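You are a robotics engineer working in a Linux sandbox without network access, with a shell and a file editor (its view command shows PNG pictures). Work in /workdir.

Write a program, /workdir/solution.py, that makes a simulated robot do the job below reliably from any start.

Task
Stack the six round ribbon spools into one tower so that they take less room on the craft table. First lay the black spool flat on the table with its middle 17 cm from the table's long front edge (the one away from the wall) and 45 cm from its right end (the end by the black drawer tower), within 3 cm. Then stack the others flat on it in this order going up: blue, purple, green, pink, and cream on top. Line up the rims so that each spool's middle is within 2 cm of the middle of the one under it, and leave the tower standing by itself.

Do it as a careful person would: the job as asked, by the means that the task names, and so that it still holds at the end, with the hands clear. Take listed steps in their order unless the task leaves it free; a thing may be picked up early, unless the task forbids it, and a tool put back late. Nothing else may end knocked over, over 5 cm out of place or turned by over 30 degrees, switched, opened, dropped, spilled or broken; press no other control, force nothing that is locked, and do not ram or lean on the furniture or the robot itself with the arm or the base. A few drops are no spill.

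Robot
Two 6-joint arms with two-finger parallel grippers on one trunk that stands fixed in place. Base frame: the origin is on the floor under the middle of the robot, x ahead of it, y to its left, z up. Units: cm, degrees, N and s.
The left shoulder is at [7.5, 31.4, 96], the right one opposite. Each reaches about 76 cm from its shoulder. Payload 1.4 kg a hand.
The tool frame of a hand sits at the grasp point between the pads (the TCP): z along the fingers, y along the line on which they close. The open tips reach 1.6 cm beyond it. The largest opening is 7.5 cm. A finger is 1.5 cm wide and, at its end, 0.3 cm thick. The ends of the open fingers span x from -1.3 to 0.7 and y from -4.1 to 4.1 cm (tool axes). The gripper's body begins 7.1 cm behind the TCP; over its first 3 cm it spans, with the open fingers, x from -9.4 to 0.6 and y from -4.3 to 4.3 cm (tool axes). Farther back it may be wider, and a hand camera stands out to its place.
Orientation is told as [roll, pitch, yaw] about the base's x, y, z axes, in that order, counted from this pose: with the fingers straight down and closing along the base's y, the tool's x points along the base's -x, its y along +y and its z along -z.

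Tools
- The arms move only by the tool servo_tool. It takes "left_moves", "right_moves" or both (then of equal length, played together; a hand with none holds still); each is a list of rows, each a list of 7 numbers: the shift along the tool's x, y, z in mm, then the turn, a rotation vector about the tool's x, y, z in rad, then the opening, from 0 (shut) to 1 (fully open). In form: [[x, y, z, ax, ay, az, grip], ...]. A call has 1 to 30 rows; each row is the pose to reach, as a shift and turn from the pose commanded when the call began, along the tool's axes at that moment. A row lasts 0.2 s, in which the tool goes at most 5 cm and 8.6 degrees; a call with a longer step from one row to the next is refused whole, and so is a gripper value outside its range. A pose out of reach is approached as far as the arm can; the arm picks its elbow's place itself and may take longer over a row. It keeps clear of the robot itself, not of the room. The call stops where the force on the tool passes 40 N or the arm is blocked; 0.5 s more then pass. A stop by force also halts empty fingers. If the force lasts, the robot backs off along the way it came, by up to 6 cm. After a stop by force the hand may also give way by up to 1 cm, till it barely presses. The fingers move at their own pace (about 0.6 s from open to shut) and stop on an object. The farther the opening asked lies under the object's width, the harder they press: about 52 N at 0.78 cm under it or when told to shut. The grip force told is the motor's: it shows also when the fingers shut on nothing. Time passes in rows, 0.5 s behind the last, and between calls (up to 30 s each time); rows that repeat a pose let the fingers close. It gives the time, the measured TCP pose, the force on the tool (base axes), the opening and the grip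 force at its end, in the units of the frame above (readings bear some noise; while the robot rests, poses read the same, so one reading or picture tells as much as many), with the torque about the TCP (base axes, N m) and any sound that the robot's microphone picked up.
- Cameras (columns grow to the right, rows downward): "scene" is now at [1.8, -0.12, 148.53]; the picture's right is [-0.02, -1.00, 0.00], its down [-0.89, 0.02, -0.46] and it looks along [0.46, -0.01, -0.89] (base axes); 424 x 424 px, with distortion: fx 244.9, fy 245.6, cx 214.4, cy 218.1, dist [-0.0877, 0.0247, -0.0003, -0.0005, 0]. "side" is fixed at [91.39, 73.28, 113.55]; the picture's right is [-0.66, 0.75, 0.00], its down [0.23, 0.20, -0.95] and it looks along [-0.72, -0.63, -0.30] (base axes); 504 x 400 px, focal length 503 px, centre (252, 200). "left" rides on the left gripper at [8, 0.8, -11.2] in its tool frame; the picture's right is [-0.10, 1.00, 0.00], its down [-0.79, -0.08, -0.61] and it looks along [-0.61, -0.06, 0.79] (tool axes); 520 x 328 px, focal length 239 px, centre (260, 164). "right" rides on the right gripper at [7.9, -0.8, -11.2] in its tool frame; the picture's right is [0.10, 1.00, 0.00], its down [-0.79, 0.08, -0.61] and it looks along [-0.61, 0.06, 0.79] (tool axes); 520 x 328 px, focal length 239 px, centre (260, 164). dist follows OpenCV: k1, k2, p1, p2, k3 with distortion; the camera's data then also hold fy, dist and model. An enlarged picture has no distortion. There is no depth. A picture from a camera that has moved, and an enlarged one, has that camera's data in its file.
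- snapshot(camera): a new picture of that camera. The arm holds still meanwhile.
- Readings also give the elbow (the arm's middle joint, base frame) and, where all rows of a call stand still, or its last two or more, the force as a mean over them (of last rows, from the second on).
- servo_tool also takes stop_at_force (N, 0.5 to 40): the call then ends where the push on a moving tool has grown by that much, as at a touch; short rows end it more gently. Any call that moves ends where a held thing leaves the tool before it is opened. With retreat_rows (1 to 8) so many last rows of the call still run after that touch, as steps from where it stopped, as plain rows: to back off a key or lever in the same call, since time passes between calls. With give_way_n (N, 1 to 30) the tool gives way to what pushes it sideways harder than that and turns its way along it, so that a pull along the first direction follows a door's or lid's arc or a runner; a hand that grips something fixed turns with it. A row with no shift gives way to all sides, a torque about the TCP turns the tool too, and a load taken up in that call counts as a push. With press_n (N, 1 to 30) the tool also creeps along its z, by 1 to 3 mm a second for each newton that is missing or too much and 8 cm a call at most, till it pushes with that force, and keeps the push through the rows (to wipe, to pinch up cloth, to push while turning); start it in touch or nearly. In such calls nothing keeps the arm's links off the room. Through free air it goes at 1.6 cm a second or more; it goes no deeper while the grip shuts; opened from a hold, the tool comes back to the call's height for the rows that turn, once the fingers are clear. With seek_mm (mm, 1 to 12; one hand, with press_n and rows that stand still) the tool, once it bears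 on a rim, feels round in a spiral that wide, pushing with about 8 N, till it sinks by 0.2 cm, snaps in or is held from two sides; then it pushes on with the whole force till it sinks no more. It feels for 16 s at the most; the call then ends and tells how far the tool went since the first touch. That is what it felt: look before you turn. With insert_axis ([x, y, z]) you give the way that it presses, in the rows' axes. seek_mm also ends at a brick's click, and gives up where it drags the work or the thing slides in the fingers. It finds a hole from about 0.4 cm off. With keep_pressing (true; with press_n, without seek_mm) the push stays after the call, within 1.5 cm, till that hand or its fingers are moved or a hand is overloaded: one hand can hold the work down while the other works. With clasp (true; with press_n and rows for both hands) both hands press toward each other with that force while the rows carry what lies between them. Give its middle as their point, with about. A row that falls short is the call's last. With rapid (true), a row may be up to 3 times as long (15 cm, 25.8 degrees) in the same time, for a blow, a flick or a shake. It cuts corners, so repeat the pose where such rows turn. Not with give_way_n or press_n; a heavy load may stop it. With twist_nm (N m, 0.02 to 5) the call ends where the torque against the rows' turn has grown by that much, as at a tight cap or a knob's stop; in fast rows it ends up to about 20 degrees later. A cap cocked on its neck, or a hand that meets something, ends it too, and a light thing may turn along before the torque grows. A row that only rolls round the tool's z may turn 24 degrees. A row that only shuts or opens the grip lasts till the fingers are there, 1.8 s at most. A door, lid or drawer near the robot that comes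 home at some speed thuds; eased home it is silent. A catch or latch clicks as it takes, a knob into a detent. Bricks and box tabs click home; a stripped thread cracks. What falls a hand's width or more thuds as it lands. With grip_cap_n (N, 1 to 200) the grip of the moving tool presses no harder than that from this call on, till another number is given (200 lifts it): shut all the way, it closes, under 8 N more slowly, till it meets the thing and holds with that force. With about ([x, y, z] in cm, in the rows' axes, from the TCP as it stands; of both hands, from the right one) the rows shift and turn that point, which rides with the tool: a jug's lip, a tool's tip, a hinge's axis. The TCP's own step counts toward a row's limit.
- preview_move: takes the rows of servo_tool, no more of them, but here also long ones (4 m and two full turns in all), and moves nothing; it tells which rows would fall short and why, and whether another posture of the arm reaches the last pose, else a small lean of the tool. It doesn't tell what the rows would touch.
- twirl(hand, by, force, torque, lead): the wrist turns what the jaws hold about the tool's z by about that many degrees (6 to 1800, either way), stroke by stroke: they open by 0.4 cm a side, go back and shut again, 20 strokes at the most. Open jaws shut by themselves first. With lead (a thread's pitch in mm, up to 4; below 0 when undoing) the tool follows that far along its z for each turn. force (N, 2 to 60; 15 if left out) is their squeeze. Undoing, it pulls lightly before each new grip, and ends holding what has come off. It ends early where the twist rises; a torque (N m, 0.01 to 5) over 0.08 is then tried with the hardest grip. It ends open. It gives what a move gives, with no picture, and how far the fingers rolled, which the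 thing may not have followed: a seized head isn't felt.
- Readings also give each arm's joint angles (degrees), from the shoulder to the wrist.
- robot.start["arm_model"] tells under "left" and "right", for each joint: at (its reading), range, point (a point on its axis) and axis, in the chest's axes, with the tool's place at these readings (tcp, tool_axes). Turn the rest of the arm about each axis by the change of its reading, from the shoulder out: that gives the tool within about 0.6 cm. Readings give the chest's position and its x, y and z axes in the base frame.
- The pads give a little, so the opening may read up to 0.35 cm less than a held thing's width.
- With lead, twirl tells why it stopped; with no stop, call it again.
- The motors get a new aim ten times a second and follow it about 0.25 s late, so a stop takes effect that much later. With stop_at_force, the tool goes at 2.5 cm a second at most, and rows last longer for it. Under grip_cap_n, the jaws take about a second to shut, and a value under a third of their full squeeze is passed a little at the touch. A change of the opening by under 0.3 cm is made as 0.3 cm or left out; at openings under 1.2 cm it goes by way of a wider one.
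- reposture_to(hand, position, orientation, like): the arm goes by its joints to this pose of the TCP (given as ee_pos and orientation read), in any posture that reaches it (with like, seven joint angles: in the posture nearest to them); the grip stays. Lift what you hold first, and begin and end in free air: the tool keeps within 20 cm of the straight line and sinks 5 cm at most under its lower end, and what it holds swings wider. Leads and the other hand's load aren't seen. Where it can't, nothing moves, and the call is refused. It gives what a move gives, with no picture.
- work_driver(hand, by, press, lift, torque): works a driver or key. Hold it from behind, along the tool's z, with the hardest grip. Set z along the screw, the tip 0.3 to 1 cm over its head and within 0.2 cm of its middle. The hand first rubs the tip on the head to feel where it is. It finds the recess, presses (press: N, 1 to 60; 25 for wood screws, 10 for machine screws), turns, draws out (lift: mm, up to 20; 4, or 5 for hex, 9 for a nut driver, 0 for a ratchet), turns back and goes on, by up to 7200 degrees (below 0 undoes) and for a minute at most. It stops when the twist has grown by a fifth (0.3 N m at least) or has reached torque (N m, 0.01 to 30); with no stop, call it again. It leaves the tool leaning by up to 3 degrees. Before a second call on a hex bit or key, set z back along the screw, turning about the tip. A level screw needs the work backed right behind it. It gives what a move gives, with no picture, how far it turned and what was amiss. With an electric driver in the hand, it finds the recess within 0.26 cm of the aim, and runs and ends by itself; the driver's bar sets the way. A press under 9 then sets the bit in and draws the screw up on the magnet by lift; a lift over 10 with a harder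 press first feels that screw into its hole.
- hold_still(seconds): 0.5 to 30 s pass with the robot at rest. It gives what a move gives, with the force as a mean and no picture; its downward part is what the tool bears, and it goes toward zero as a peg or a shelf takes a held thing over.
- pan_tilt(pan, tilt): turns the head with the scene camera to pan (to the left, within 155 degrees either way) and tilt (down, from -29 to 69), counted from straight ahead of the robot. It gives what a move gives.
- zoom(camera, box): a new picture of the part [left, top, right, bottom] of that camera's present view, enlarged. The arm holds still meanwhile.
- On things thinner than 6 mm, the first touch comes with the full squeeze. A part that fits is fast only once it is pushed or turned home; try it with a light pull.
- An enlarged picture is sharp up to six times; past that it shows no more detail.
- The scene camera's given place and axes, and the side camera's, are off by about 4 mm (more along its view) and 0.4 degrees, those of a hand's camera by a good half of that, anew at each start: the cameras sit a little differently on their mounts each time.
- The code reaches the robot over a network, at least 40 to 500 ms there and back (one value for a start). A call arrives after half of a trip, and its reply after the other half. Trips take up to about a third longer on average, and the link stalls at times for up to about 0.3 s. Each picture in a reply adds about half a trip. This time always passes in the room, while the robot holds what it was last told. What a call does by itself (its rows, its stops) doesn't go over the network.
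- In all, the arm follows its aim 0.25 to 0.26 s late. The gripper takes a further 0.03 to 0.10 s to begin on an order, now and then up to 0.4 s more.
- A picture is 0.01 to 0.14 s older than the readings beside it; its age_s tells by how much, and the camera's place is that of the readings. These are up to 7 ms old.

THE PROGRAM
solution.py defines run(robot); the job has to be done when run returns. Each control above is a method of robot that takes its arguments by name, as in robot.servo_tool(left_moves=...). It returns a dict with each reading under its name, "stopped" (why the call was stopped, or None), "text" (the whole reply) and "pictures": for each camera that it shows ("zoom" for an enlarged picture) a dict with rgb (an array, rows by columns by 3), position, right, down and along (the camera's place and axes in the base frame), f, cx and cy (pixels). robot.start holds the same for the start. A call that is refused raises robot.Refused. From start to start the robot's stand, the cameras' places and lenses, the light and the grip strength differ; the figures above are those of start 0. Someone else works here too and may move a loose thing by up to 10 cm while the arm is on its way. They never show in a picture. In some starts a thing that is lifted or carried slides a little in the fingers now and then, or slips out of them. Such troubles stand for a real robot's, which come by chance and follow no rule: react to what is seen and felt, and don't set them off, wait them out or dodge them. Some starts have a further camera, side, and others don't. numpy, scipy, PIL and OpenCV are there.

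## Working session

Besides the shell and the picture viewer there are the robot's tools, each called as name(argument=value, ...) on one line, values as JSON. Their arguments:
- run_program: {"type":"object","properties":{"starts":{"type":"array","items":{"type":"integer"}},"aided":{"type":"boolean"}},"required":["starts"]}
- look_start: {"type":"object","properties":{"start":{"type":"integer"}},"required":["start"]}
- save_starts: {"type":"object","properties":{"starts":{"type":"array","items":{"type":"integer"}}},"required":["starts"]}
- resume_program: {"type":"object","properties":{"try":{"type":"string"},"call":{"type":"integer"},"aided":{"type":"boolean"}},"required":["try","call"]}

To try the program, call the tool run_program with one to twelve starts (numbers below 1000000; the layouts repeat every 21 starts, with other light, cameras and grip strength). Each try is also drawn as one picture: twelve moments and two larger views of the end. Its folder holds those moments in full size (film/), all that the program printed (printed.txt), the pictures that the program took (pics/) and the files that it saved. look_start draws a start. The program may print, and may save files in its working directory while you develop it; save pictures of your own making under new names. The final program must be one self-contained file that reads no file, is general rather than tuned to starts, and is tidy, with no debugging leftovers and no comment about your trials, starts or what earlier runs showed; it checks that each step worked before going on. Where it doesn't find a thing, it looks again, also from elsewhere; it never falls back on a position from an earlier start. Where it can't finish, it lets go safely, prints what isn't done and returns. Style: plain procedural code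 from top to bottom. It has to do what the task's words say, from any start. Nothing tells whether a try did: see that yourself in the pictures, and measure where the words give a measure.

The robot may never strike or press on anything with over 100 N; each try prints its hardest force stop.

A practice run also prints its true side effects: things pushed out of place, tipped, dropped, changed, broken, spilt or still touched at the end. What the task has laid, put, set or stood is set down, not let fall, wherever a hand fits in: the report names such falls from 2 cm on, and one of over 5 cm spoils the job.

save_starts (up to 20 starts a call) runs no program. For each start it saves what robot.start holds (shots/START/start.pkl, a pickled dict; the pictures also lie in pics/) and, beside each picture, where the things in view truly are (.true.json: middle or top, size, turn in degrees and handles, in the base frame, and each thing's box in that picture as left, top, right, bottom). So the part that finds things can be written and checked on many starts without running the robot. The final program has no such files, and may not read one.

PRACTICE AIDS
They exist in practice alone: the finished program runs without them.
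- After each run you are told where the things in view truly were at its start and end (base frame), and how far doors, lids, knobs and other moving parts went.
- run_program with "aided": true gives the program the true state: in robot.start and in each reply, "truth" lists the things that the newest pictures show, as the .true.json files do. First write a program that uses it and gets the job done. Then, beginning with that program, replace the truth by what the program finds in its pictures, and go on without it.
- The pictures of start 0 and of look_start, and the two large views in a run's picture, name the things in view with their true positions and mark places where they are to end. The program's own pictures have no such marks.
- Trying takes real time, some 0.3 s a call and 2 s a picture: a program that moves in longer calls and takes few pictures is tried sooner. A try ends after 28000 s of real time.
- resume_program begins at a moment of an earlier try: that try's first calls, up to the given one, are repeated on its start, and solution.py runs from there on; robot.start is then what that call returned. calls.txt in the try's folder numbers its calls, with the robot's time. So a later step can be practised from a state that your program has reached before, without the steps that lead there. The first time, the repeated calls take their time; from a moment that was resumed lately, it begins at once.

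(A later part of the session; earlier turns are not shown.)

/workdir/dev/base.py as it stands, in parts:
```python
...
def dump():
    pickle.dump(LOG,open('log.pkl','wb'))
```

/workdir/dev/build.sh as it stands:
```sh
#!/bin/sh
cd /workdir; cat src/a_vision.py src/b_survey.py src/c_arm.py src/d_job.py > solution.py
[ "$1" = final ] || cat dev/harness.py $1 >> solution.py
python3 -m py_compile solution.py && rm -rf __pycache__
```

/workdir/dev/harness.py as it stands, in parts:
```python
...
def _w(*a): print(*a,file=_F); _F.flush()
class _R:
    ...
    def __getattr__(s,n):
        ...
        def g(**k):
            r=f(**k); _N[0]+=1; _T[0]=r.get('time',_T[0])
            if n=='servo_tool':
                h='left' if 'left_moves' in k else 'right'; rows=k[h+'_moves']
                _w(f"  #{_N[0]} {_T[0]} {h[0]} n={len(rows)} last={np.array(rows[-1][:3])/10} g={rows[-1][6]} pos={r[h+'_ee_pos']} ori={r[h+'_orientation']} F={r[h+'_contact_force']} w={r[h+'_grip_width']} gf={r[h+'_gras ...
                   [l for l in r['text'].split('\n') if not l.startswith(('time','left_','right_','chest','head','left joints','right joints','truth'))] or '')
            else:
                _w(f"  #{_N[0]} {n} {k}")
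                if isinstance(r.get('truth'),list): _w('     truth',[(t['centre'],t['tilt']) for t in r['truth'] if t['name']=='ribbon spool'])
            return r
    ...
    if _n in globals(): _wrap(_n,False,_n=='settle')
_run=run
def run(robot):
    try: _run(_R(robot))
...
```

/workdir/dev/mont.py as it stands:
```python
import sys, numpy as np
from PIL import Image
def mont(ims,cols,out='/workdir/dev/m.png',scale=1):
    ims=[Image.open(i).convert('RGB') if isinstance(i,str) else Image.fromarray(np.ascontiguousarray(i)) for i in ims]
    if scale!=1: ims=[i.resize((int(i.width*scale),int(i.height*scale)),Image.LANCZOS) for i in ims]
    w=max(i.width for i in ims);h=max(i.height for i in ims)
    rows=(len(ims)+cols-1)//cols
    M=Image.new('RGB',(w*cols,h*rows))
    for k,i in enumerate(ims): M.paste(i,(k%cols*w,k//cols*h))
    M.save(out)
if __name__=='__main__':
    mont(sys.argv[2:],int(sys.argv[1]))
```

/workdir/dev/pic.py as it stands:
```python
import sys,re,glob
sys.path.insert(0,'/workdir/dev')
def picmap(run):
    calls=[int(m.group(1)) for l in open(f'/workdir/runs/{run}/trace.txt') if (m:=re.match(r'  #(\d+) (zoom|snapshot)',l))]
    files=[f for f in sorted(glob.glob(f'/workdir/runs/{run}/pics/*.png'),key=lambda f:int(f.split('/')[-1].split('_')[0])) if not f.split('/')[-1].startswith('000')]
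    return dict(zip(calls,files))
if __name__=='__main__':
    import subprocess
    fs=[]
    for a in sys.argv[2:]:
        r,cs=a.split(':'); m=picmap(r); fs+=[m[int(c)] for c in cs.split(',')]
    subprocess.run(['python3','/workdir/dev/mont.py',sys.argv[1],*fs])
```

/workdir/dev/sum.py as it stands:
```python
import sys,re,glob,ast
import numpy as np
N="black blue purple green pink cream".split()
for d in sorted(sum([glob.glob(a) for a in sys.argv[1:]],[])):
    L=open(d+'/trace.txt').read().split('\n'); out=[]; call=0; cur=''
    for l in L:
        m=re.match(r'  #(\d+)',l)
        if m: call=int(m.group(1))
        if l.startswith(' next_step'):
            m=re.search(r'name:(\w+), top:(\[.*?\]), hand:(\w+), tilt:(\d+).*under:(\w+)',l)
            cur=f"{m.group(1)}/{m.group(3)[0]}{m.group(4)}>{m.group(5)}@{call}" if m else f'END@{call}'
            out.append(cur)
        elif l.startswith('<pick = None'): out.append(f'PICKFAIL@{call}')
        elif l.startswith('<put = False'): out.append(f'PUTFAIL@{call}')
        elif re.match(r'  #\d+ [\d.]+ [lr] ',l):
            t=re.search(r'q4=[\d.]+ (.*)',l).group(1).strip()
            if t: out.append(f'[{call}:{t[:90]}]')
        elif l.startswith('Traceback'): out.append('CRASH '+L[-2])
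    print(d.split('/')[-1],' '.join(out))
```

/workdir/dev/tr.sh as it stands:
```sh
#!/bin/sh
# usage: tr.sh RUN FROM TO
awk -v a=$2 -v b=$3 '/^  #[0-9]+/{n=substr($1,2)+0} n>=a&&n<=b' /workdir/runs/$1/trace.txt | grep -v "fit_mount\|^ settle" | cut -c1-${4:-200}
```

View /workdir/dev/m.png

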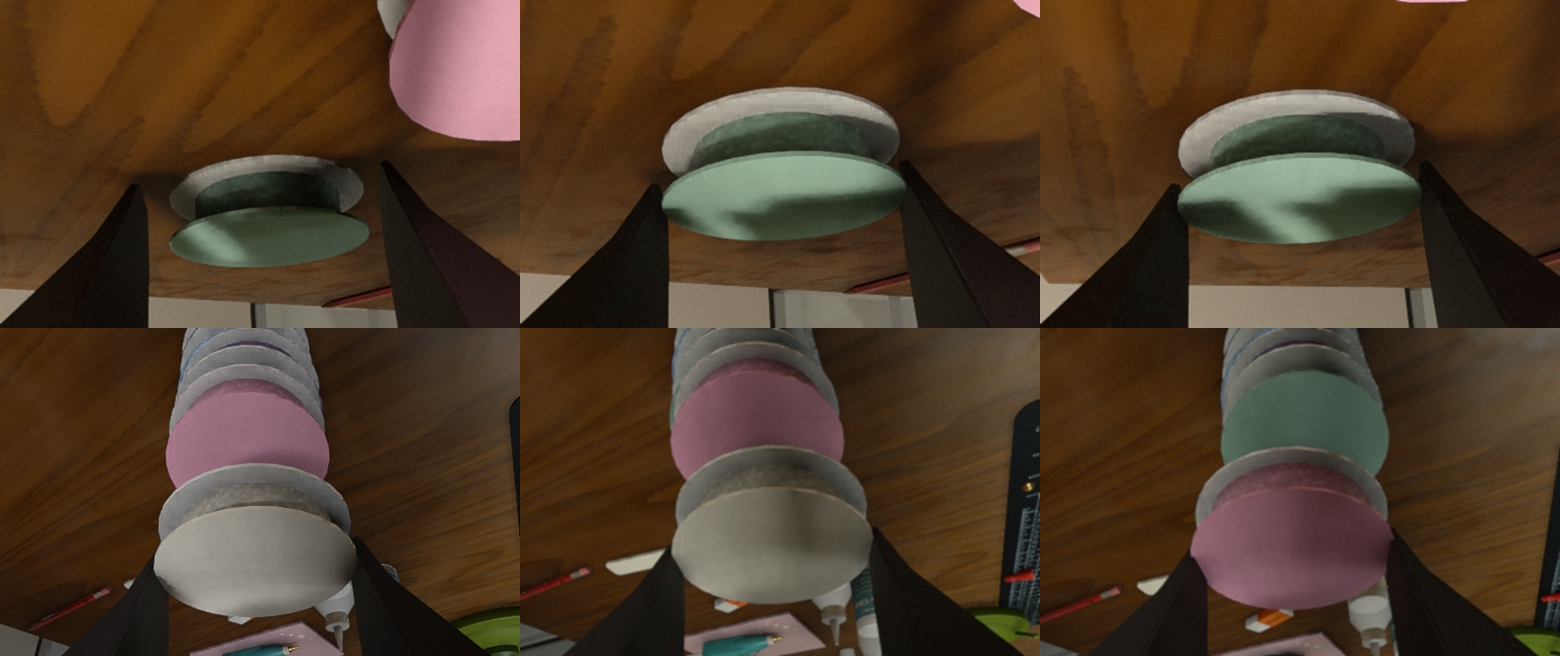

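```bash
cd /workdir; python3 - <<'E'
p='/workdir/dev/harness.py'; s=open(p).read()
s=s.replace("_run=run\n","""import pickle as _pk
_D=[]; _TR=[None]; _PIC=[0]
_fs=find_spool
def find_spool(view,*a,**k):
    r=_fs(view,*a,**k)
    _D.append(dict(call=_N[0],view={x:(np.packbits(v>0) if x=='free' else v) for x,v in view.items() if x not in('rgb','colour')},args=a,kw=k,res=r and dict(r),truth=_TR[0]))
    return r
_run=run
""")
s=s.replace("""                if isinstance(r.get('truth'),list): _w(""","""                if isinstance(r.get('truth'),list): _TR[0]=[(t['centre'],t['tilt']) for t in r['truth'] if t['name']=='ribbon spool']; _w(""")
s+="""    _pk.dump(_D,open('finds.pkl','wb'))
"""
open(p,'w').write(s)
E
dev/build.sh; tail -8 solution.py
```

```text
    r=_fs(view,*a,**k)
    _D.append(dict(call=_N[0],view={x:(np.packbits(v>0) if x=='free' else v) for x,v in view.items() if x not in('rgb','colour')},args=a,kw=k,res=r and dict(r),truth=_TR[0]))
    return r
_run=run
def run(robot):
    try: _run(_R(robot))
    except Exception as e: _w(_tb.format_exc()); print('CRASH',repr(e))
    _pk.dump(_D,open('finds.pkl','wb'))
```

run_program(starts=[2,8,9,10,11,12,13,14,15,16,17,18], aided=true)

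```text
start 2: the program ran to its end; ended at 243 s after 185 calls; force stops 0; side effects: none; picture: runs/010_start2/film.png
truly, at the start (base frame, cm): ribbon spool middle [52.0, 19.0, 75.9], turned -90.0 degrees; craft table front strip top [46.5, 50.0, 75.0], turned -90.0 degrees; ribbon spool middle [52.0, -5.0, 75.9], turned -90.0 degrees; ribbon spool middle [39.0, 7.0, 75.9], turned -90.0 degrees; ribbon spool middle [43.0, -17.0, 75.9], turned -90.0 degrees; ribbon spool middle [41.0, -5.0, 75.9], turned -90.0 degrees; ribbon spool middle [41.0, 19.0, 75.9], turned -90.0 degrees; bone folder middle [64.5, -8.3, 75.2], turned 82.0 degrees; pencil middle [62.5, -27.0, 75.4], turned -87.0 degrees
truly, at the end (base frame, cm): ribbon spool middle [51.1, 6.8, 75.9], turned -108.0 degrees; craft table front strip top [46.5, 50.0, 75.0], turned -90.0 degrees; ribbon spool middle [51.2, 6.9, 77.7], turned -80.0 degrees; ribbon spool middle [51.2, 7.1, 79.5], turned -94.0 degrees; ribbon spool middle [51.4, 7.2, 81.3], turned -71.0 degrees; ribbon spool middle [51.4, 7.3, 83.1], turned -72.0 degrees; ribbon spool middle [51.2, 7.1, 84.9], turned -100.0 degrees
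truly, parts that move: glue gun switch slides from 0 (shut) to 7 (open) mm: 0 at the start, 0 to 0 on the way, 0 at the end

start 8: the program ran to its end; ended at 48 s after 44 calls; force stops 0; side effects: ribbon black doesn't lie flat; picture: runs/010_start8/film.png
truly, at the start (base frame, cm): ribbon spool middle [52.0, 19.0, 75.9], turned -90.0 degrees; craft table front strip top [46.5, 50.0, 75.0], turned -90.0 degrees; ribbon spool middle [52.0, -5.0, 75.9], turned -90.0 degrees; ribbon spool middle [39.0, 7.0, 75.9], turned -90.0 degrees; ribbon spool middle [43.0, -17.0, 75.9], turned -90.0 degrees; ribbon spool middle [41.0, -5.0, 75.9], turned -90.0 degrees; ribbon spool middle [41.0, 19.0, 75.9], turned -90.0 degrees; bone folder middle [64.5, -8.3, 75.2], turned 82.0 degrees; pencil middle [62.5, -27.0, 75.4], turned -87.0 degrees; paper glue bottle middle [68.0, 5.0, 80.6], turned 80.0 degrees
truly, at the end (base frame, cm): ribbon spool middle [51.7, 19.1, 77.1], turned -105.0 degrees; craft table front strip top [46.5, 50.0, 75.0], turned -90.0 degrees; ribbon spool middle [52.0, -5.0, 75.9], turned -90.0 degrees; ribbon spool middle [39.0, 7.0, 75.9], turned -90.0 degrees; ribbon spool middle [43.0, -17.0, 75.9], turned -90.0 degrees; ribbon spool middle [41.0, -5.0, 75.9], turned -90.0 degrees; ribbon spool middle [47.8, 15.6, 75.9], turned -80.0 degrees
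Not stacked: black, blue, purple, green, pink, cream

start 9: the program ran to its end; ended at 188 s after 165 calls; force stops 0; side effects: none; picture: runs/010_start9/film.png
truly, at the start (base frame, cm): ribbon spool middle [52.0, 24.0, 75.9], turned -90.0 degrees; craft table front strip top [46.5, 55.0, 75.0], turned -90.0 degrees; ribbon spool middle [52.0, 0.0, 75.9], turned -90.0 degrees; ribbon spool middle [39.0, 12.0, 75.9], turned -90.0 degrees; ribbon spool middle [43.0, -12.0, 75.9], turned -90.0 degrees; ribbon spool middle [41.0, 0.0, 75.9], turned -90.0 degrees; ribbon spool middle [41.0, 24.0, 75.9], turned -90.0 degrees; pencil middle [62.5, -22.0, 75.4], turned -87.0 degrees; bone folder middle [64.5, -3.3, 75.2], turned 82.0 degrees
truly, at the end (base frame, cm): ribbon spool middle [50.1, 12.1, 75.9], turned -105.0 degrees; craft table front strip top [46.5, 55.0, 75.0], turned -90.0 degrees; ribbon spool middle [50.2, 11.9, 77.7], turned -79.0 degrees; ribbon spool middle [50.3, 12.0, 79.5], turned -83.0 degrees; ribbon spool middle [50.1, 12.2, 81.3], turned -64.0 degrees; ribbon spool middle [50.1, 12.4, 83.1], turned -73.0 degrees; ribbon spool middle [49.9, 12.3, 84.9], turned -103.0 degrees

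start 10: the program ran to its end; ended at 185 s after 157 calls; force stops 0; side effects: none; picture: runs/010_start10/film.png
truly, at the start (base frame, cm): ribbon spool middle [47.0, 19.0, 75.9], turned -90.0 degrees; craft table front strip top [41.5, 50.0, 75.0], turned -90.0 degrees; ribbon spool middle [47.0, -5.0, 75.9], turned -90.0 degrees; ribbon spool middle [34.0, 7.0, 75.9], turned -90.0 degrees; ribbon spool middle [38.0, -17.0, 75.9], turned -90.0 degrees; ribbon spool middle [36.0, -5.0, 75.9], turned -90.0 degrees; ribbon spool middle [36.0, 19.0, 75.9], turned -90.0 degrees; bone folder middle [59.5, -8.3, 75.2], turned 82.0 degrees; paper glue bottle middle [63.0, 5.0, 80.6], turned 80.0 degrees; pencil middle [57.5, -27.0, 75.4], turned -87.0 degrees
truly, at the end (base frame, cm): ribbon spool middle [45.1, 8.0, 75.9], turned -106.0 degrees; craft table front strip top [41.5, 50.0, 75.0], turned -90.0 degrees; ribbon spool middle [45.2, 7.9, 77.7], turned -80.0 degrees; ribbon spool middle [45.1, 8.0, 79.5], turned -81.0 degrees; ribbon spool middle [45.1, 8.1, 81.3], turned -69.0 degrees; ribbon spool middle [45.1, 8.2, 83.1], turned -71.0 degrees; ribbon spool middle [44.9, 8.0, 84.9], turned -100.0 degrees; pencil middle [57.5, -27.0, 75.4], turned -87.0 degrees
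truly, parts that move: glue gun trigger slides from 0 (shut) to 12 (open) mm: -0 at the start, -0 to -0 on the way, -0 at the end

start 11: the program ran to its end; ended at 177 s after 156 calls; force stops 0; side effects: none; picture: runs/010_start11/film.png
truly, at the start (base frame, cm): ribbon spool middle [52.0, 19.0, 75.9], turned -90.0 degrees; craft table front strip top [46.5, 50.0, 75.0], turned -90.0 degrees; ribbon spool middle [52.0, -5.0, 75.9], turned -90.0 degrees; ribbon spool middle [39.0, 7.0, 75.9], turned -90.0 degrees; ribbon spool middle [43.0, -17.0, 75.9], turned -90.0 degrees; ribbon spool middle [41.0, -5.0, 75.9], turned -90.0 degrees; ribbon spool middle [41.0, 19.0, 75.9], turned -90.0 degrees; bone folder middle [64.5, -8.3, 75.2], turned 82.0 degrees; pencil middle [62.5, -27.0, 75.4], turned -87.0 degrees
truly, at the end (base frame, cm): ribbon spool middle [49.8, 8.0, 75.9], turned -103.0 degrees; craft table front strip top [46.5, 50.0, 75.0], turned -90.0 degrees; ribbon spool middle [50.0, 8.3, 77.7], turned -78.0 degrees; ribbon spool middle [50.0, 8.5, 79.5], turned -82.0 degrees; ribbon spool middle [50.1, 8.7, 81.3], turned -65.0 degrees; ribbon spool middle [50.1, 8.7, 83.1], turned -72.0 degrees; ribbon spool middle [50.2, 8.7, 84.9], turned -94.0 degrees
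truly, parts that move: glue gun switch slides from 0 (shut) to 7 (open) mm: 0 at the start, 0 to 0 on the way, 0 at the end

start 12: the program ran to its end; ended at 223 s after 163 calls; force stops 0; side effects: none; picture: runs/010_start12/film.png
truly, at the start (base frame, cm): ribbon spool middle [52.0, 24.0, 75.9], turned -90.0 degrees; craft table front strip top [46.5, 55.0, 75.0], turned -90.0 degrees; ribbon spool middle [52.0, 0.0, 75.9], turned -90.0 degrees; ribbon spool middle [39.0, 12.0, 75.9], turned -90.0 degrees; ribbon spool middle [43.0, -12.0, 75.9], turned -90.0 degrees; ribbon spool middle [41.0, 0.0, 75.9], turned -90.0 degrees; ribbon spool middle [41.0, 24.0, 75.9], turned -90.0 degrees; paper glue bottle middle [68.0, 10.0, 80.6], turned 80.0 degrees; bone folder middle [64.5, -3.3, 75.2], turned 82.0 degrees
truly, at the end (base frame, cm): ribbon spool middle [51.1, 11.1, 75.9], turned -102.0 degrees; craft table front strip top [46.5, 55.0, 75.0], turned -90.0 degrees; ribbon spool middle [51.1, 11.1, 77.7], turned -80.0 degrees; ribbon spool middle [50.9, 11.2, 79.5], turned -84.0 degrees; ribbon spool middle [50.9, 11.4, 81.3], turned -64.0 degrees; ribbon spool middle [50.7, 11.6, 83.1], turned -72.0 degrees; ribbon spool middle [50.4, 11.6, 84.9], turned -102.0 degrees

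start 13: the program ran to its end; ended at 235 s after 178 calls; force stops 0; side effects: none; picture: runs/010_start13/film.png
truly, at the start (base frame, cm): ribbon spool middle [47.0, 19.0, 75.9], turned -90.0 degrees; craft table front strip top [41.5, 50.0, 75.0], turned -90.0 degrees; ribbon spool middle [47.0, -5.0, 75.9], turned -90.0 degrees; ribbon spool middle [34.0, 7.0, 75.9], turned -90.0 degrees; ribbon spool middle [38.0, -17.0, 75.9], turned -90.0 degrees; ribbon spool middle [36.0, -5.0, 75.9], turned -90.0 degrees; ribbon spool middle [36.0, 19.0, 75.9], turned -90.0 degrees; bone folder middle [59.5, -8.3, 75.2], turned 82.0 degrees; pencil middle [57.5, -27.0, 75.4], turned -87.0 degrees; paper glue bottle middle [63.0, 5.0, 80.6], turned 80.0 degrees; eraser middle [70.0, -8.5, 75.6], turned -70.0 degrees
truly, at the end (base frame, cm): ribbon spool middle [45.1, 8.5, 75.9], turned -104.0 degrees; craft table front strip top [41.5, 50.0, 75.0], turned -90.0 degrees; ribbon spool middle [45.0, 8.5, 77.7], turned -79.0 degrees; ribbon spool middle [45.0, 8.7, 79.5], turned -80.0 degrees; ribbon spool middle [44.9, 8.9, 81.3], turned -63.0 degrees; ribbon spool middle [44.8, 9.0, 83.1], turned -70.0 degrees; ribbon spool middle [44.5, 9.1, 84.9], turned -98.0 degrees; pencil middle [57.5, -27.0, 75.4], turned -87.0 degrees

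start 14: the program ran to its end; ended at 201 s after 153 calls; force stops 0; side effects: none; picture: runs/010_start14/film.png
truly, at the start (base frame, cm): ribbon spool middle [52.0, 19.0, 75.9], turned -90.0 degrees; craft table front strip top [46.5, 50.0, 75.0], turned -90.0 degrees; ribbon spool middle [52.0, -5.0, 75.9], turned -90.0 degrees; ribbon spool middle [39.0, 7.0, 75.9], turned -90.0 degrees; ribbon spool middle [43.0, -17.0, 75.9], turned -90.0 degrees; ribbon spool middle [41.0, -5.0, 75.9], turned -90.0 degrees; ribbon spool middle [41.0, 19.0, 75.9], turned -90.0 degrees; bone folder middle [64.5, -8.3, 75.2], turned 82.0 degrees; pencil middle [62.5, -27.0, 75.4], turned -87.0 degrees; paper glue bottle middle [68.0, 5.0, 80.6], turned 80.0 degrees; eraser middle [75.0, -8.5, 75.6], turned -70.0 degrees
truly, at the end (base frame, cm): ribbon spool middle [49.8, 6.9, 75.9], turned -104.0 degrees; craft table front strip top [46.5, 50.0, 75.0], turned -90.0 degrees; ribbon spool middle [49.8, 7.0, 77.7], turned -81.0 degrees; ribbon spool middle [49.5, 7.1, 79.5], turned -84.0 degrees; ribbon spool middle [49.6, 7.3, 81.3], turned -68.0 degrees; ribbon spool middle [49.7, 7.3, 83.1], turned -73.0 degrees; ribbon spool middle [49.7, 7.2, 84.9], turned -100.0 degrees
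truly, parts that move: glue gun switch slides from 0 (shut) to 7 (open) mm: 0 at the start, 0 to 0 on the way, 0 at the end

start 15: the program ran to its end; ended at 182 s after 164 calls; force stops 0; side effects: none; picture: runs/010_start15/film.png
truly, at the start (base frame, cm): ribbon spool middle [47.0, 19.0, 75.9], turned -90.0 degrees; craft table front strip top [41.5, 50.0, 75.0], turned -90.0 degrees; ribbon spool middle [47.0, -5.0, 75.9], turned -90.0 degrees; ribbon spool middle [34.0, 7.0, 75.9], turned -90.0 degrees; ribbon spool middle [38.0, -17.0, 75.9], turned -90.0 degrees; ribbon spool middle [36.0, -5.0, 75.9], turned -90.0 degrees; ribbon spool middle [36.0, 19.0, 75.9], turned -90.0 degrees; bone folder middle [59.5, -8.3, 75.2], turned 82.0 degrees; pencil middle [57.5, -27.0, 75.4], turned -87.0 degrees; paper glue bottle middle [63.0, 5.0, 80.6], turned 80.0 degrees; eraser middle [70.0, -8.5, 75.6], turned -70.0 degrees; ivory paper rosebud middle [70.6, 32.4, 75.7], turned -12.0 degrees; small pale pink paper rose middle [71.6, 29.9, 75.9], turned 89.0 degrees; tacky glue bottle middle [72.0, 7.0, 81.5], turned 85.0 degrees; small pale pink paper rose middle [72.8, 32.8, 75.9], turned -120.0 degrees
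truly, at the end (base frame, cm): ribbon spool middle [45.0, 6.9, 75.9], turned -104.0 degrees; craft table front strip top [41.5, 50.0, 75.0], turned -90.0 degrees; ribbon spool middle [44.9, 7.2, 77.7], turned -80.0 degrees; ribbon spool middle [45.1, 7.4, 79.5], turned -82.0 degrees; ribbon spool middle [45.3, 7.5, 81.3], turned -68.0 degrees; ribbon spool middle [45.3, 7.6, 83.1], turned -70.0 degrees; ribbon spool middle [45.2, 7.5, 84.9], turned -96.0 degrees; pencil middle [57.5, -27.0, 75.4], turned -87.0 degrees

start 16: the program ran to its end; ended at 218 s after 178 calls; force stops 0; side effects: none; picture: runs/010_start16/film.png
truly, at the start (base frame, cm): ribbon spool middle [52.0, 19.0, 75.9], turned -90.0 degrees; craft table front strip top [46.5, 50.0, 75.0], turned -90.0 degrees; ribbon spool middle [52.0, -5.0, 75.9], turned -90.0 degrees; ribbon spool middle [39.0, 7.0, 75.9], turned -90.0 degrees; ribbon spool middle [43.0, -17.0, 75.9], turned -90.0 degrees; ribbon spool middle [41.0, -5.0, 75.9], turned -90.0 degrees; ribbon spool middle [41.0, 19.0, 75.9], turned -90.0 degrees; bone folder middle [64.5, -8.3, 75.2], turned 82.0 degrees; pencil middle [62.5, -27.0, 75.4], turned -87.0 degrees; paper glue bottle middle [68.0, 5.0, 80.6], turned 80.0 degrees
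truly, at the end (base frame, cm): ribbon spool middle [50.0, 7.6, 75.9], turned -106.0 degrees; craft table front strip top [46.5, 50.0, 75.0], turned -90.0 degrees; ribbon spool middle [50.1, 7.6, 77.7], turned -80.0 degrees; ribbon spool middle [50.1, 7.6, 79.5], turned -71.0 degrees; ribbon spool middle [50.0, 7.9, 81.3], turned -66.0 degrees; ribbon spool middle [49.8, 7.9, 83.1], turned -73.0 degrees; ribbon spool middle [49.9, 7.9, 84.9], turned -99.0 degrees
truly, parts that move: glue gun switch slides from 0 (shut) to 7 (open) mm: 0 at the start, 0 to 0 on the way, 0 at the end

start 17: the program ran to its end; ended at 182 s after 156 calls; force stops 0; side effects: none; picture: runs/010_start17/film.png
truly, at the start (base frame, cm): ribbon spool middle [52.0, 19.0, 75.9], turned -90.0 degrees; craft table front strip top [46.5, 50.0, 75.0], turned -90.0 degrees; ribbon spool middle [52.0, -5.0, 75.9], turned -90.0 degrees; ribbon spool middle [39.0, 7.0, 75.9], turned -90.0 degrees; ribbon spool middle [43.0, -17.0, 75.9], turned -90.0 degrees; ribbon spool middle [41.0, -5.0, 75.9], turned -90.0 degrees; ribbon spool middle [41.0, 19.0, 75.9], turned -90.0 degrees; pencil middle [62.5, -27.0, 75.4], turned -87.0 degrees; bone folder middle [64.5, -8.3, 75.2], turned 82.0 degrees; paper glue bottle middle [68.0, 5.0, 80.6], turned 80.0 degrees; rose picture panel middle [70.1, 60.0, 75.3], turned -165.0 degrees; eraser middle [75.0, -8.5, 75.6], turned -70.0 degrees
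truly, at the end (base frame, cm): ribbon spool middle [50.2, 8.0, 75.9], turned -104.0 degrees; craft table front strip top [46.5, 50.0, 75.0], turned -90.0 degrees; ribbon spool middle [50.1, 8.1, 77.7], turned -79.0 degrees; ribbon spool middle [50.1, 8.3, 79.5], turned -80.0 degrees; ribbon spool middle [50.0, 8.5, 81.3], turned -65.0 degrees; ribbon spool middle [49.9, 8.6, 83.1], turned -73.0 degrees; ribbon spool middle [49.9, 8.7, 84.9], turned -99.0 degrees
truly, parts that move: glue gun trigger slides from 0 (shut) to 12 (open) mm: -0 at the start, -0 to -0 on the way, -0 at the end

start 18: the program ran to its end; ended at 94 s after 83 calls; force stops 0; side effects: none; picture: runs/010_start18/film.png
truly, at the start (base frame, cm): ribbon spool middle [52.0, 19.0, 75.9], turned -90.0 degrees; craft table front strip top [46.5, 50.0, 75.0], turned -90.0 degrees; ribbon spool middle [52.0, -5.0, 75.9], turned -90.0 degrees; ribbon spool middle [39.0, 7.0, 75.9], turned -90.0 degrees; ribbon spool middle [43.0, -17.0, 75.9], turned -90.0 degrees; ribbon spool middle [41.0, -5.0, 75.9], turned -90.0 degrees; ribbon spool middle [41.0, 19.0, 75.9], turned -90.0 degrees
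truly, at the end (base frame, cm): ribbon spool middle [49.9, 7.3, 75.9], turned -104.0 degrees; craft table front strip top [46.5, 50.0, 75.0], turned -90.0 degrees; ribbon spool middle [50.1, 7.5, 77.7], turned -80.0 degrees; ribbon spool middle [49.9, 7.5, 79.5], turned -83.0 degrees; ribbon spool middle [43.0, -17.0, 75.9], turned -90.0 degrees; ribbon spool middle [41.0, -5.0, 75.9], turned -90.0 degrees; ribbon spool middle [41.0, 19.0, 75.9], turned -90.0 degrees
Not stacked: purple, green, pink, cream
```

```bash
cd /workdir; python3 dev/sum.py 'runs/010*'; dev/tr.sh 010_start8 11 44; dev/tr.sh 010_start18 78 84 400
```

```text
010_start10 black/l24>None@11 blue/l24>black@35 purple/l24>blue@60 green/r28>purple@83 pink/l24>green@108 cream/l24>pink@132 END@157
010_start11 black/l24>None@11 blue/l32>black@33 purple/l24>blue@59 green/r32>purple@83 pink/l24>green@106 cream/l24>pink@133 END@156
010_start12 black/l24>None@11 blue/l24>black@34 purple/l24>blue@64 green/l28>purple@88 pink/l24>green@113 cream/l24>pink@137 END@163
010_start13 black/l24>None@11 blue/l24>black@35 purple/l24>blue@57 green/l28>purple@79 pink/l24>green@109 cream/l24>pink@133 PUTFAIL@146 cream/l24>pink@154 END@178
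010_start14 black/l24>None@11 blue/l32>black@35 purple/l24>blue@58 green/r36>purple@80 pink/l24>green@104 cream/l24>pink@127 END@153
010_start15 black/l24>None@11 blue/l24>black@33 purple/l24>blue@59 green/r28>purple@82 pink/l24>green@111 cream/l24>pink@142 END@164
010_start16 black/l24>None@11 blue/l32>black@37 purple/l24>blue@64 PICKFAIL@66 purple/l20>blue@71 green/l36>purple@96 pink/l24>green@123 cream/l24>pink@152 END@178
010_start17 black/l24>None@11 blue/l28>black@34 purple/l24>blue@56 green/l32>purple@80 pink/l24>green@110 cream/l24>pink@133 END@156
010_start18 black/l24>None@11 blue/l28>black@32 purple/l24>blue@57 END@83
010_start2 black/l24>None@11 blue/l32>black@32 purple/l24>blue@56 PICKFAIL@61 purple/l24>blue@66 green/l36>purple@94 PICKFAIL@105 green/r36>purple@111 pink/l24>green@135 cream/l24>pink@160 END@185
010_start8 black/l24>None@11 PUTFAIL@35 END@44
010_start9 black/l24>None@11 blue/l24>black@37 purple/l24>blue@64 green/l28>purple@88 pink/l24>green@112 cream/l24>pink@141 END@165
  #11 zoom {'camera': 'scene', 'box': [133, 179, 195, 241]}
     truth [([52.0, 19.0, 75.9], 0), ([52.0, -5.0, 75.9], 0), ([39.0, 7.0, 75.9], 0), ([43.0, -17.0, 75.9], 0), ([41.0, -5.0, 75.9], 0), ([41.0, 19.0, 75.9], 0)]
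 close_look() = <top [52.39 18.76 76.02] lean 0.1 q 0.93>
 find_goal() = [49.87  7.27 75.  ]
<survey None {cream:<top [40.94 18.62 76.8 ] lean 0.0 q 0.99>, pink:<top [40.76 -5.17 76.8 ] lean 0.0 q 0.99>, blue:<top [51.68 -5.25 76.8 ] lean 0.0 q 0.99>, purple:<top [38.87  6.74 76.8 ] lean 0.0 
 next_step() = {name:black, top:[49.87  7.27 76.8 ], hand:left, tilt:24, pick_yaw:-14.01, put_yaw:-27.39, cost:3.42, under:None}
>pick({name:black, top:[49.87  7.27 76.8 ], hand:left, tilt:24, pick_yaw:-14.01, put_yaw:-27.39, cost:3.42, under:None})
  #12 13.5 l n=14 last=[  5.32 -30.33  15.24] g=1.0 pos=[45.64, 20.59, 84.54] ori=[0.8, -24.7, -13.6] F=[0.1, 0.3, 2.1] w=7.5 gf=0.0 q4=108.7  
  #13 zoom {'camera': 'left', 'box': [100, 0, 420, 202]}
     truth [([52.0, 19.0, 75.9], 0), ([52.0, -5.0, 75.9], 0), ([39.0, 7.0, 75.9], 0), ([43.0, -17.0, 75.9], 0), ([41.0, -5.0, 75.9], 0), ([41.6, 18.4, 75.9], 0)]
 sight_spool() = <top [52.45 18.39 77.99] lean 3.8 q 0.95 tool [-3.73 -0.7   8.91] n [-0.36  0.02 -0.93]>
 learn_skew() = None [-0.15  3.55  0.12]
  #14 15.6 l n=6 last=[-0.73 -0.56  4.93] g=1.0 pos=[47.72, 19.67, 79.85] ori=[0.0, -26.9, -13.8] F=[-4.5, 2.1, 1.5] w=7.5 gf=0.0 q4=109.0  
  #15 16.5 l n=1 last=[-0.67 -0.08 -0.23] g=1.0 pos=[48.02, 19.47, 80.05] ori=[-0.4, -27.5, -13.8] F=[-4.8, 0.8, 1.2] w=7.5 gf=0.1 q4=108.7  
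  #16 zoom {'camera': 'left', 'box': [130, 45, 390, 209]}
     truth [([52.0, 19.0, 75.9], 0), ([52.0, -5.0, 75.9], 0), ([39.0, 7.0, 75.9], 0), ([43.0, -17.0, 75.9], 0), ([41.0, -5.0, 75.9], 0), ([47.7, 12.1, 75.9], 0)]
 sight_spool() = <top [51.98 18.41 77.69] lean 0.5 q 0.88 tool [-2.8  -0.1   3.82] n [-0.4  -0.   -0.92]>
 learn_skew() = None [0.55 3.8  1.54]
  #17 18.0 l n=3 last=[ 0.15 -0.17  2.27] g=1.0 pos=[49.11, 18.98, 78.33] ori=[-0.3, -28.2, -13.2] F=[-7.2, 2.1, 2.3] w=7.5 gf=0.1 q4=107.0  
  #18 18.8 l n=1 last=[0.4  0.03 0.19] g=1.0 pos=[49.34, 18.89, 78.24] ori=[-0.7, -28.8, -11.8] F=[2.8, 0.2, 1.2] w=7.5 gf=0.0 q4=107.1  
  #19 19.6 l n=1 last=[ 0.57  0.08 -0.01] g=1.0 pos=[48.81, 18.97, 77.8] ori=[-0.2, -28.1, -12.1] F=[-0.7, 0.5, 1.2] w=7.5 gf=0.1 q4=108.0  
  #20 20.4 l n=1 last=[-0.11  0.11 -0.14] g=1.0 pos=[48.8, 18.97, 77.82] ori=[-0.2, -28.1, -12.1] F=[-0.9, 0.6, 0.6] w=7.5 gf=0.1 q4=108.0  
  #21 21.2 l n=1 last=[-0.11  0.11 -0.12] g=1.0 pos=[48.68, 19.15, 77.79] ori=[0.0, -27.7, -12.5] F=[-0.4, 0.7, -0.3] w=7.5 gf=0.0 q4=108.0  
  #22 zoom {'camera': 'left', 'box': [130, 45, 390, 209]}
     truth [([52.0, 19.0, 75.9], 0), ([52.0, -5.0, 75.9], 0), ([39.0, 7.0, 75.9], 0), ([43.0, -17.0, 75.9], 0), ([41.0, -5.0, 75.9], 0), ([47.6, 11.9, 75.9], 0)]
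 sight_spool() = <top [51.92 18.44 77.71] lean 0.1 q 0.89 tool [-2.98  0.09  1.39] n [-0.4   0.   -0.92]>
 learn_skew() = None [0.34 3.88 1.32]
  #23 22.8 l n=3 last=[-2.67  0.03  1.25] g=1.0 pos=[51.57, 18.49, 78.21] ori=[0.0, -28.4, -12.6] F=[-5.6, 0.9, 0.9] w=7.5 gf=0.0 q4=99.5  
  #24 23.6 l n=1 last=[0.15 0.05 0.24] g=1.0 pos=[51.55, 18.54, 77.9] ori=[0.0, -27.9, -12.7] F=[-7.5, 1.3, 1.7] w=7.5 gf=0.2 q4=99.2  
  #25 zoom {'camera': 'left', 'box': [130, 45, 390, 209]}
     truth [([52.0, 19.0, 75.9], 0), ([52.0, -5.0, 75.9], 0), ([39.0, 7.0, 75.9], 0), ([43.0, -17.0, 75.9], 0), ([41.0, -5.0, 75.9], 0), ([47.6, 11.9, 75.9], 0)]
 sight_spool() = <top [51.97 18.62 77.66] lean 0.0 q 0.79 tool [-0.24  0.16  0.37] n [-0.41  0.   -0.91]>
 learn_skew() = None [0.33 3.88 1.35]
  #26 25.9 l n=2 last=[0. 0. 0.] g=0.0 pos=[51.57, 18.5, 77.92] ori=[0.0, -28.0, -12.7] F=[-2.8, 0.2, -0.1] w=7.09 gf=23.9 q4=99.1  
<pick = <top [51.97 18.62 77.66] lean 0.0 q 0.79 tool [-0.24  0.16  0.37] n [-0.41  0.   -0.91]>
>put({name:black, top:[49.87  7.27 76.8 ], hand:left, tilt:24, pick_yaw:-14.01, put_yaw:-27.39, cost:3.42, under:None}, <top [51.97 18.62 77.66] lean 0.0 q 0.79 tool [-0.24  0.16  0.37] n [-0.41  0.  
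  #27 28.8 l n=11 last=[ -2.45 -11.29  -3.54] g=0.0 pos=[49.59, 7.63, 82.21] ori=[-0.4, -27.7, -25.6] F=[-4.5, 2.0, 0.7] w=7.09 gf=23.6 q4=89.2  
  #28 29.6 l n=1 last=[-0.09 -0.24  0.06] g=0.0 pos=[49.52, 7.42, 82.21] ori=[-0.3, -27.8, -25.8] F=[-4.0, 3.1, 0.6] w=7.09 gf=23.7 q4=89.2  
  #29 zoom {'camera': 'left', 'box': [100, 0, 420, 202]}
     truth [([50.1, 8.2, 80.2], 0), ([52.0, -5.0, 75.9], 0), ([39.0, 7.0, 75.9], 0), ([43.0, -17.0, 75.9], 0), ([41.0, -5.0, 75.9], 0), ([47.6, 11.9, 75.9], 0)]
 sight_spool() = <top [49.91  7.21 81.87] lean 1.3 q 0.78 tool [-0.25 -0.01  0.49] n [-0.38  0.01 -0.92]>
  #30 31.3 l n=4 last=[1.46 0.16 2.84] g=0.0 pos=[49.71, 7.3, 79.67] ori=[0.0, -27.1, -26.3] F=[-4.3, 2.6, 1.7] w=7.09 gf=22.8 q4=89.2  
  #31 32.1 l n=1 last=[0.47 0.17 0.49] g=0.0 pos=[49.79, 7.37, 79.61] ori=[0.0, -27.0, -26.3] F=[-4.9, 3.2, 4.9] w=7.09 gf=22.3 q4=88.9  
  #32 32.9 l n=1 last=[0.48 0.07 0.42] g=0.0 pos=[49.83, 7.43, 79.58] ori=[-0.1, -26.9, -26.2] F=[-3.1, 1.9, 6.3] w=7.09 gf=22.6 q4=88.8  
  #33 33.8 l n=1 last=[ 0.47 -0.    0.39] g=0.0 pos=[49.85, 7.38, 79.54] ori=[0.2, -27.0, -26.1] F=[0.3, -0.4, 8.7] w=7.09 gf=23.1 q4=88.9  
  #34 34.6 l n=1 last=[0.49 0.03 0.33] g=0.0 pos=[50.02, 7.33, 79.43] ori=[0.1, -27.7, -25.9] F=[-2.3, 0.6, 9.0] w=7.09 gf=23.0 q4=89.2  
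  #35 zoom {'camera': 'left', 'box': [130, 45, 390, 209]}
     truth [([50.5, 8.0, 77.6], 6), ([52.0, -5.0, 75.9], 0), ([39.0, 7.0, 75.9], 0), ([43.0, -17.0, 75.9], 0), ([41.0, -5.0, 75.9], 0), ([47.8, 11.8, 76.3], 6)]
 sight_spool() = None
<put = False
  #36 37.6 l n=11 last=[ 3.32 10.73 -1.15] g=0.0 pos=[51.03, 18.23, 79.26] ori=[-0.7, -27.2, -13.1] F=[-4.2, 0.6, 14.1] w=7.09 gf=23.3 q4=98.8  
  #37 38.9 l n=2 last=[0.2 0.4 1.4] g=0.0 pos=[51.83, 18.19, 78.91] ori=[-0.8, -29.0, -12.7] F=[-2.2, 0.4, 17.9] w=7.01 gf=23.4 q4=98.9  
  #38 39.9 l n=2 last=[0.76 0.26 0.71] g=0.0 pos=[51.94, 18.19, 78.83] ori=[-0.8, -29.0, -12.7] F=[-5.7, 0.7, 19.1] w=7.01 gf=22.7 q4=98.7  
  #39 41.1 l n=2 last=[0. 0. 0.] g=1.0 pos=[52.01, 18.3, 78.76] ori=[-0.8, -29.1, -12.6] F=[-6.0, 1.4, 18.4] w=7.5 gf=0.1 q4=98.6  
  #40 42.7 l n=5 last=[-0.27  0.02 -3.99] g=1.0 pos=[51.34, 18.67, 79.28] ori=[0.2, -30.4, -12.0] F=[7.2, -3.2, 0.2] w=7.5 gf=0.1 q4=102.5  
  #41 46.2 l n=14 last=[ 13.26  22.2  -31.73] g=1.0 pos=[28.58, 45.67, 101.48] ori=[5.9, -16.1, 35.0] F=[0.5, 0.1, -2.0] w=7.5 gf=0.0 q4=100.0  
>survey()
  #42 zoom {'camera': 'scene', 'box': [91, 95, 339, 343]}
     truth [([51.7, 19.1, 77.1], 21), ([52.0, -5.0, 75.9], 0), ([39.0, 7.0, 75.9], 0), ([43.0, -17.0, 75.9], 0), ([41.0, -5.0, 75.9], 0), ([47.8, 15.6, 75.9], 0)]
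 find_all_spools() = {pink:<top [40.78 -5.2  76.81] lean 1.3 q 0.92>, blue:<top [51.56 -5.25 77.  ] lean 1.0 q 0.90>, purple:<top [38.78  6.71 76.84] lean 1.7 q 0.89>, green:<top [ 42.6  -17.08  76.83
  #43 zoom {'camera': 'scene', 'box': [139, 186, 204, 251]}
     truth [([51.7, 19.1, 77.1], 21), ([52.0, -5.0, 75.9], 0), ([39.0, 7.0, 75.9], 0), ([43.0, -17.0, 75.9], 0), ([41.0, -5.0, 75.9], 0), ([47.8, 15.6, 75.9], 0)]
 close_look() = <top [48.11 15.34 76.08] lean 1.2 q 0.77>
  #44 zoom {'camera': 'scene', 'box': [117, 150, 172, 204]}
     truth [([51.7, 19.1, 77.1], 21), ([52.0, -5.0, 75.9], 0), ([39.0, 7.0, 75.9], 0), ([43.0, -17.0, 75.9], 0), ([41.0, -5.0, 75.9], 0), ([47.8, 15.6, 75.9], 0)]
 close_look() = None
<survey None {cream:<top [47.66 15.19 76.8 ] lean 0.0 q 0.77>, pink:<top [40.76 -5.17 76.8 ] lean 0.0 q 0.99>, blue:<top [51.68 -5.25 76.8 ] lean 0.0 q 0.99>, purple:<top [38.87  6.74 76.8 ] lean 0.0 
 next_step() = None
  #78 87.5 l n=2 last=[0. 0. 0.] g=1.0 pos=[49.79, 8.51, 80.31] ori=[-1.0, -18.1, -26.4] F=[-1.8, 1.0, 1.6] w=7.5 gf=0.0 q4=75.5  
  #79 89.1 l n=5 last=[ 0.29 -0.05 -3.99] g=1.0 pos=[48.54, 9.09, 82.96] ori=[-1.0, -17.6, -26.4] F=[3.8, -1.4, -1.4] w=7.5 gf=0.0 q4=77.8  
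  #80 92.5 l n=14 last=[ 27.17  23.91 -26.92] g=1.0 pos=[28.7, 46.19, 100.51] ori=[-0.9, -11.4, 35.9] F=[-2.3, -3.9, -2.8] w=7.5 gf=0.0 q4=97.3  
>survey()
  #81 zoom {'camera': 'scene', 'box': [80, 85, 350, 354]}
     truth [([49.9, 7.3, 75.9], 0), ([50.1, 7.5, 77.7], 0), ([49.9, 7.5, 79.5], 0), ([43.0, -17.0, 75.9], 0), ([41.0, -5.0, 75.9], 0), ([41.0, 19.0, 75.9], 0)]
 find_all_spools() = {cream:<top [40.44 19.3  76.82] lean 1.0 q 0.91>, pink:<top [40.39 -4.55 76.79] lean 1.0 q 0.91>, green:<top [ 42.29 -16.45  76.84] lean 0.1 q 0.90>, purple:<top [46.54  7.41 83.91] lean 0.6 q 0.77>, black:<top [64.26 24.84 80.5 ] lean 0.8 q 0.67>}
  #82 zoom {'camera': 'scene', 'box': [149, 171, 226, 248]}
     truth [([49.9, 7.3, 75.9], 0), ([50.1, 7.5, 77.7], 0), ([49.9, 7.5, 79.5], 0), ([43.0, -17.0, 75.9], 0), ([41.0, -5.0, 75.9], 0), ([41.0, 19.0, 75.9], 0)]
 close_look() = None
  #83 zoom {'camera': 'scene', 'box': [112, 146, 176, 210]}
     truth [([49.9, 7.3, 75.9], 0), ([50.1, 7.5, 77.7], 0), ([49.9, 7.5, 79.5], 0), ([43.0, -17.0, 75.9], 0), ([41.0, -5.0, 75.9], 0), ([41.0, 19.0, 75.9], 0)]
 close_look() = None
<survey None {cream:<top [40.45 19.34 76.8 ] lean 0.0 q 0.99>, pink:<top [40.41 -4.52 76.8 ] lean 0.0 q 1.00>, green:<top [ 42.38 -16.44  76.8 ] lean 0.0 q 0.96>, black:<top [49.25  7.66 76.8 ] lean 0.0 q 0.94>, blue:<top [49.41  7.84 78.6 ] lean 0.0 q 0.96>} 75.0
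 next_step() = None
```

```bash
cd /workdir; python3 dev/pic.py 4 010_start8:29,35,43,44 010_start18:81,82 2>&1 | tail -1
cat > dev/goal.py <<'E'
import re,glob,sys
import numpy as np
np.set_printoptions(precision=2, suppress=True, linewidth=200)
f=lambda s:np.array([float(x) for x in s.split()])
for d in sorted(sum([glob.glob(a) for a in sys.argv[1:]],[])):
    T=open(d+'/trace.txt').read()
    head=T[:T.index('<survey')]
    zs=[f(m)[2] for m in re.findall(r'close_look\(\) = <top \[(.*?)\]',head)]
    g=f(re.search(r'find_goal\(\) = \[(.*?)\]',T).group(1))
    sv=T[T.index('<survey'):].split('\n')[0]
    sp={n:f(p) for n,p in re.findall(r'(\w+):<top \[(.*?)\]',sv)}
    tr=eval(re.search(r'truth (.*)',T).group(1)); tr={n:np.array(t[0]) for n,t in zip("black blue purple green pink cream".split(),tr)}
    A=np.array([sp[n][:2] for n in tr]);B=np.array([tr[n][:2] for n in tr])
    a=(A-A.mean(0))@[1,1j];b=(B-B.mean(0))@[1,1j];k=(b*a.conj()).sum()/(abs(a)**2).sum()
    gt=(g[:2]-A.mean(0))@[1,1j]*k+B.mean(0)@[1,1j]; e=gt-(tr['black'][:2]+[-2,-12])@[1,1j]
    print(d[5:],'z %.2f'%np.median(zs),'scale %.2f%%'%((abs(k)-1)*100),'pred %.2f%%'%((76.8-np.median(zs))/72*100),'goal err %.2f %.2f'%(e.real,e.imag))
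E
python3 dev/goal.py 'runs/009*' 'runs/010*'
```

```text
009_start1 z 76.54 scale 0.27% pred 0.36% goal err -0.15 0.48
009_start2 z 77.09 scale -0.68% pred -0.41% goal err 0.91 0.20
009_start3 z 77.15 scale -0.67% pred -0.49% goal err 0.73 -0.00
009_start4 z 76.59 scale 0.16% pred 0.29% goal err -0.16 0.42
009_start5 z 76.30 scale 0.35% pred 0.69% goal err -0.15 0.47
009_start6 z 75.70 scale 1.56% pred 1.52% goal err 1.23 0.97
009_start7 z 76.56 scale 0.48% pred 0.33% goal err -0.15 0.48
009_start8 z 76.03 scale 0.85% pred 1.07% goal err 0.08 0.61
010_start10 z 76.07 scale 0.78% pred 1.01% goal err -0.11 0.62
010_start11 z 76.36 scale 0.66% pred 0.61% goal err -0.12 0.55
010_start12 z 77.32 scale -0.73% pred -0.72% goal err 0.71 -0.42
010_start13 z 75.73 scale 1.47% pred 1.48% goal err -0.01 1.14
010_start14 z 77.14 scale -0.62% pred -0.47% goal err -0.29 0.03
010_start15 z 76.84 scale -0.43% pred -0.06% goal err -0.25 -0.08
010_start16 z 76.53 scale 0.24% pred 0.38% goal err -0.19 0.43
010_start17 z 76.28 scale 0.53% pred 0.72% goal err -0.15 0.54
010_start18 z 76.13 scale 0.62% pred 0.92% goal err -0.14 0.57
010_start2 z 77.08 scale -0.71% pred -0.40% goal err 0.91 0.20
010_start8 z 76.03 scale 0.87% pred 1.08% goal err 0.09 0.61
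010_start9 z 76.56 scale -0.02% pred 0.33% goal err -0.21 0.23
```

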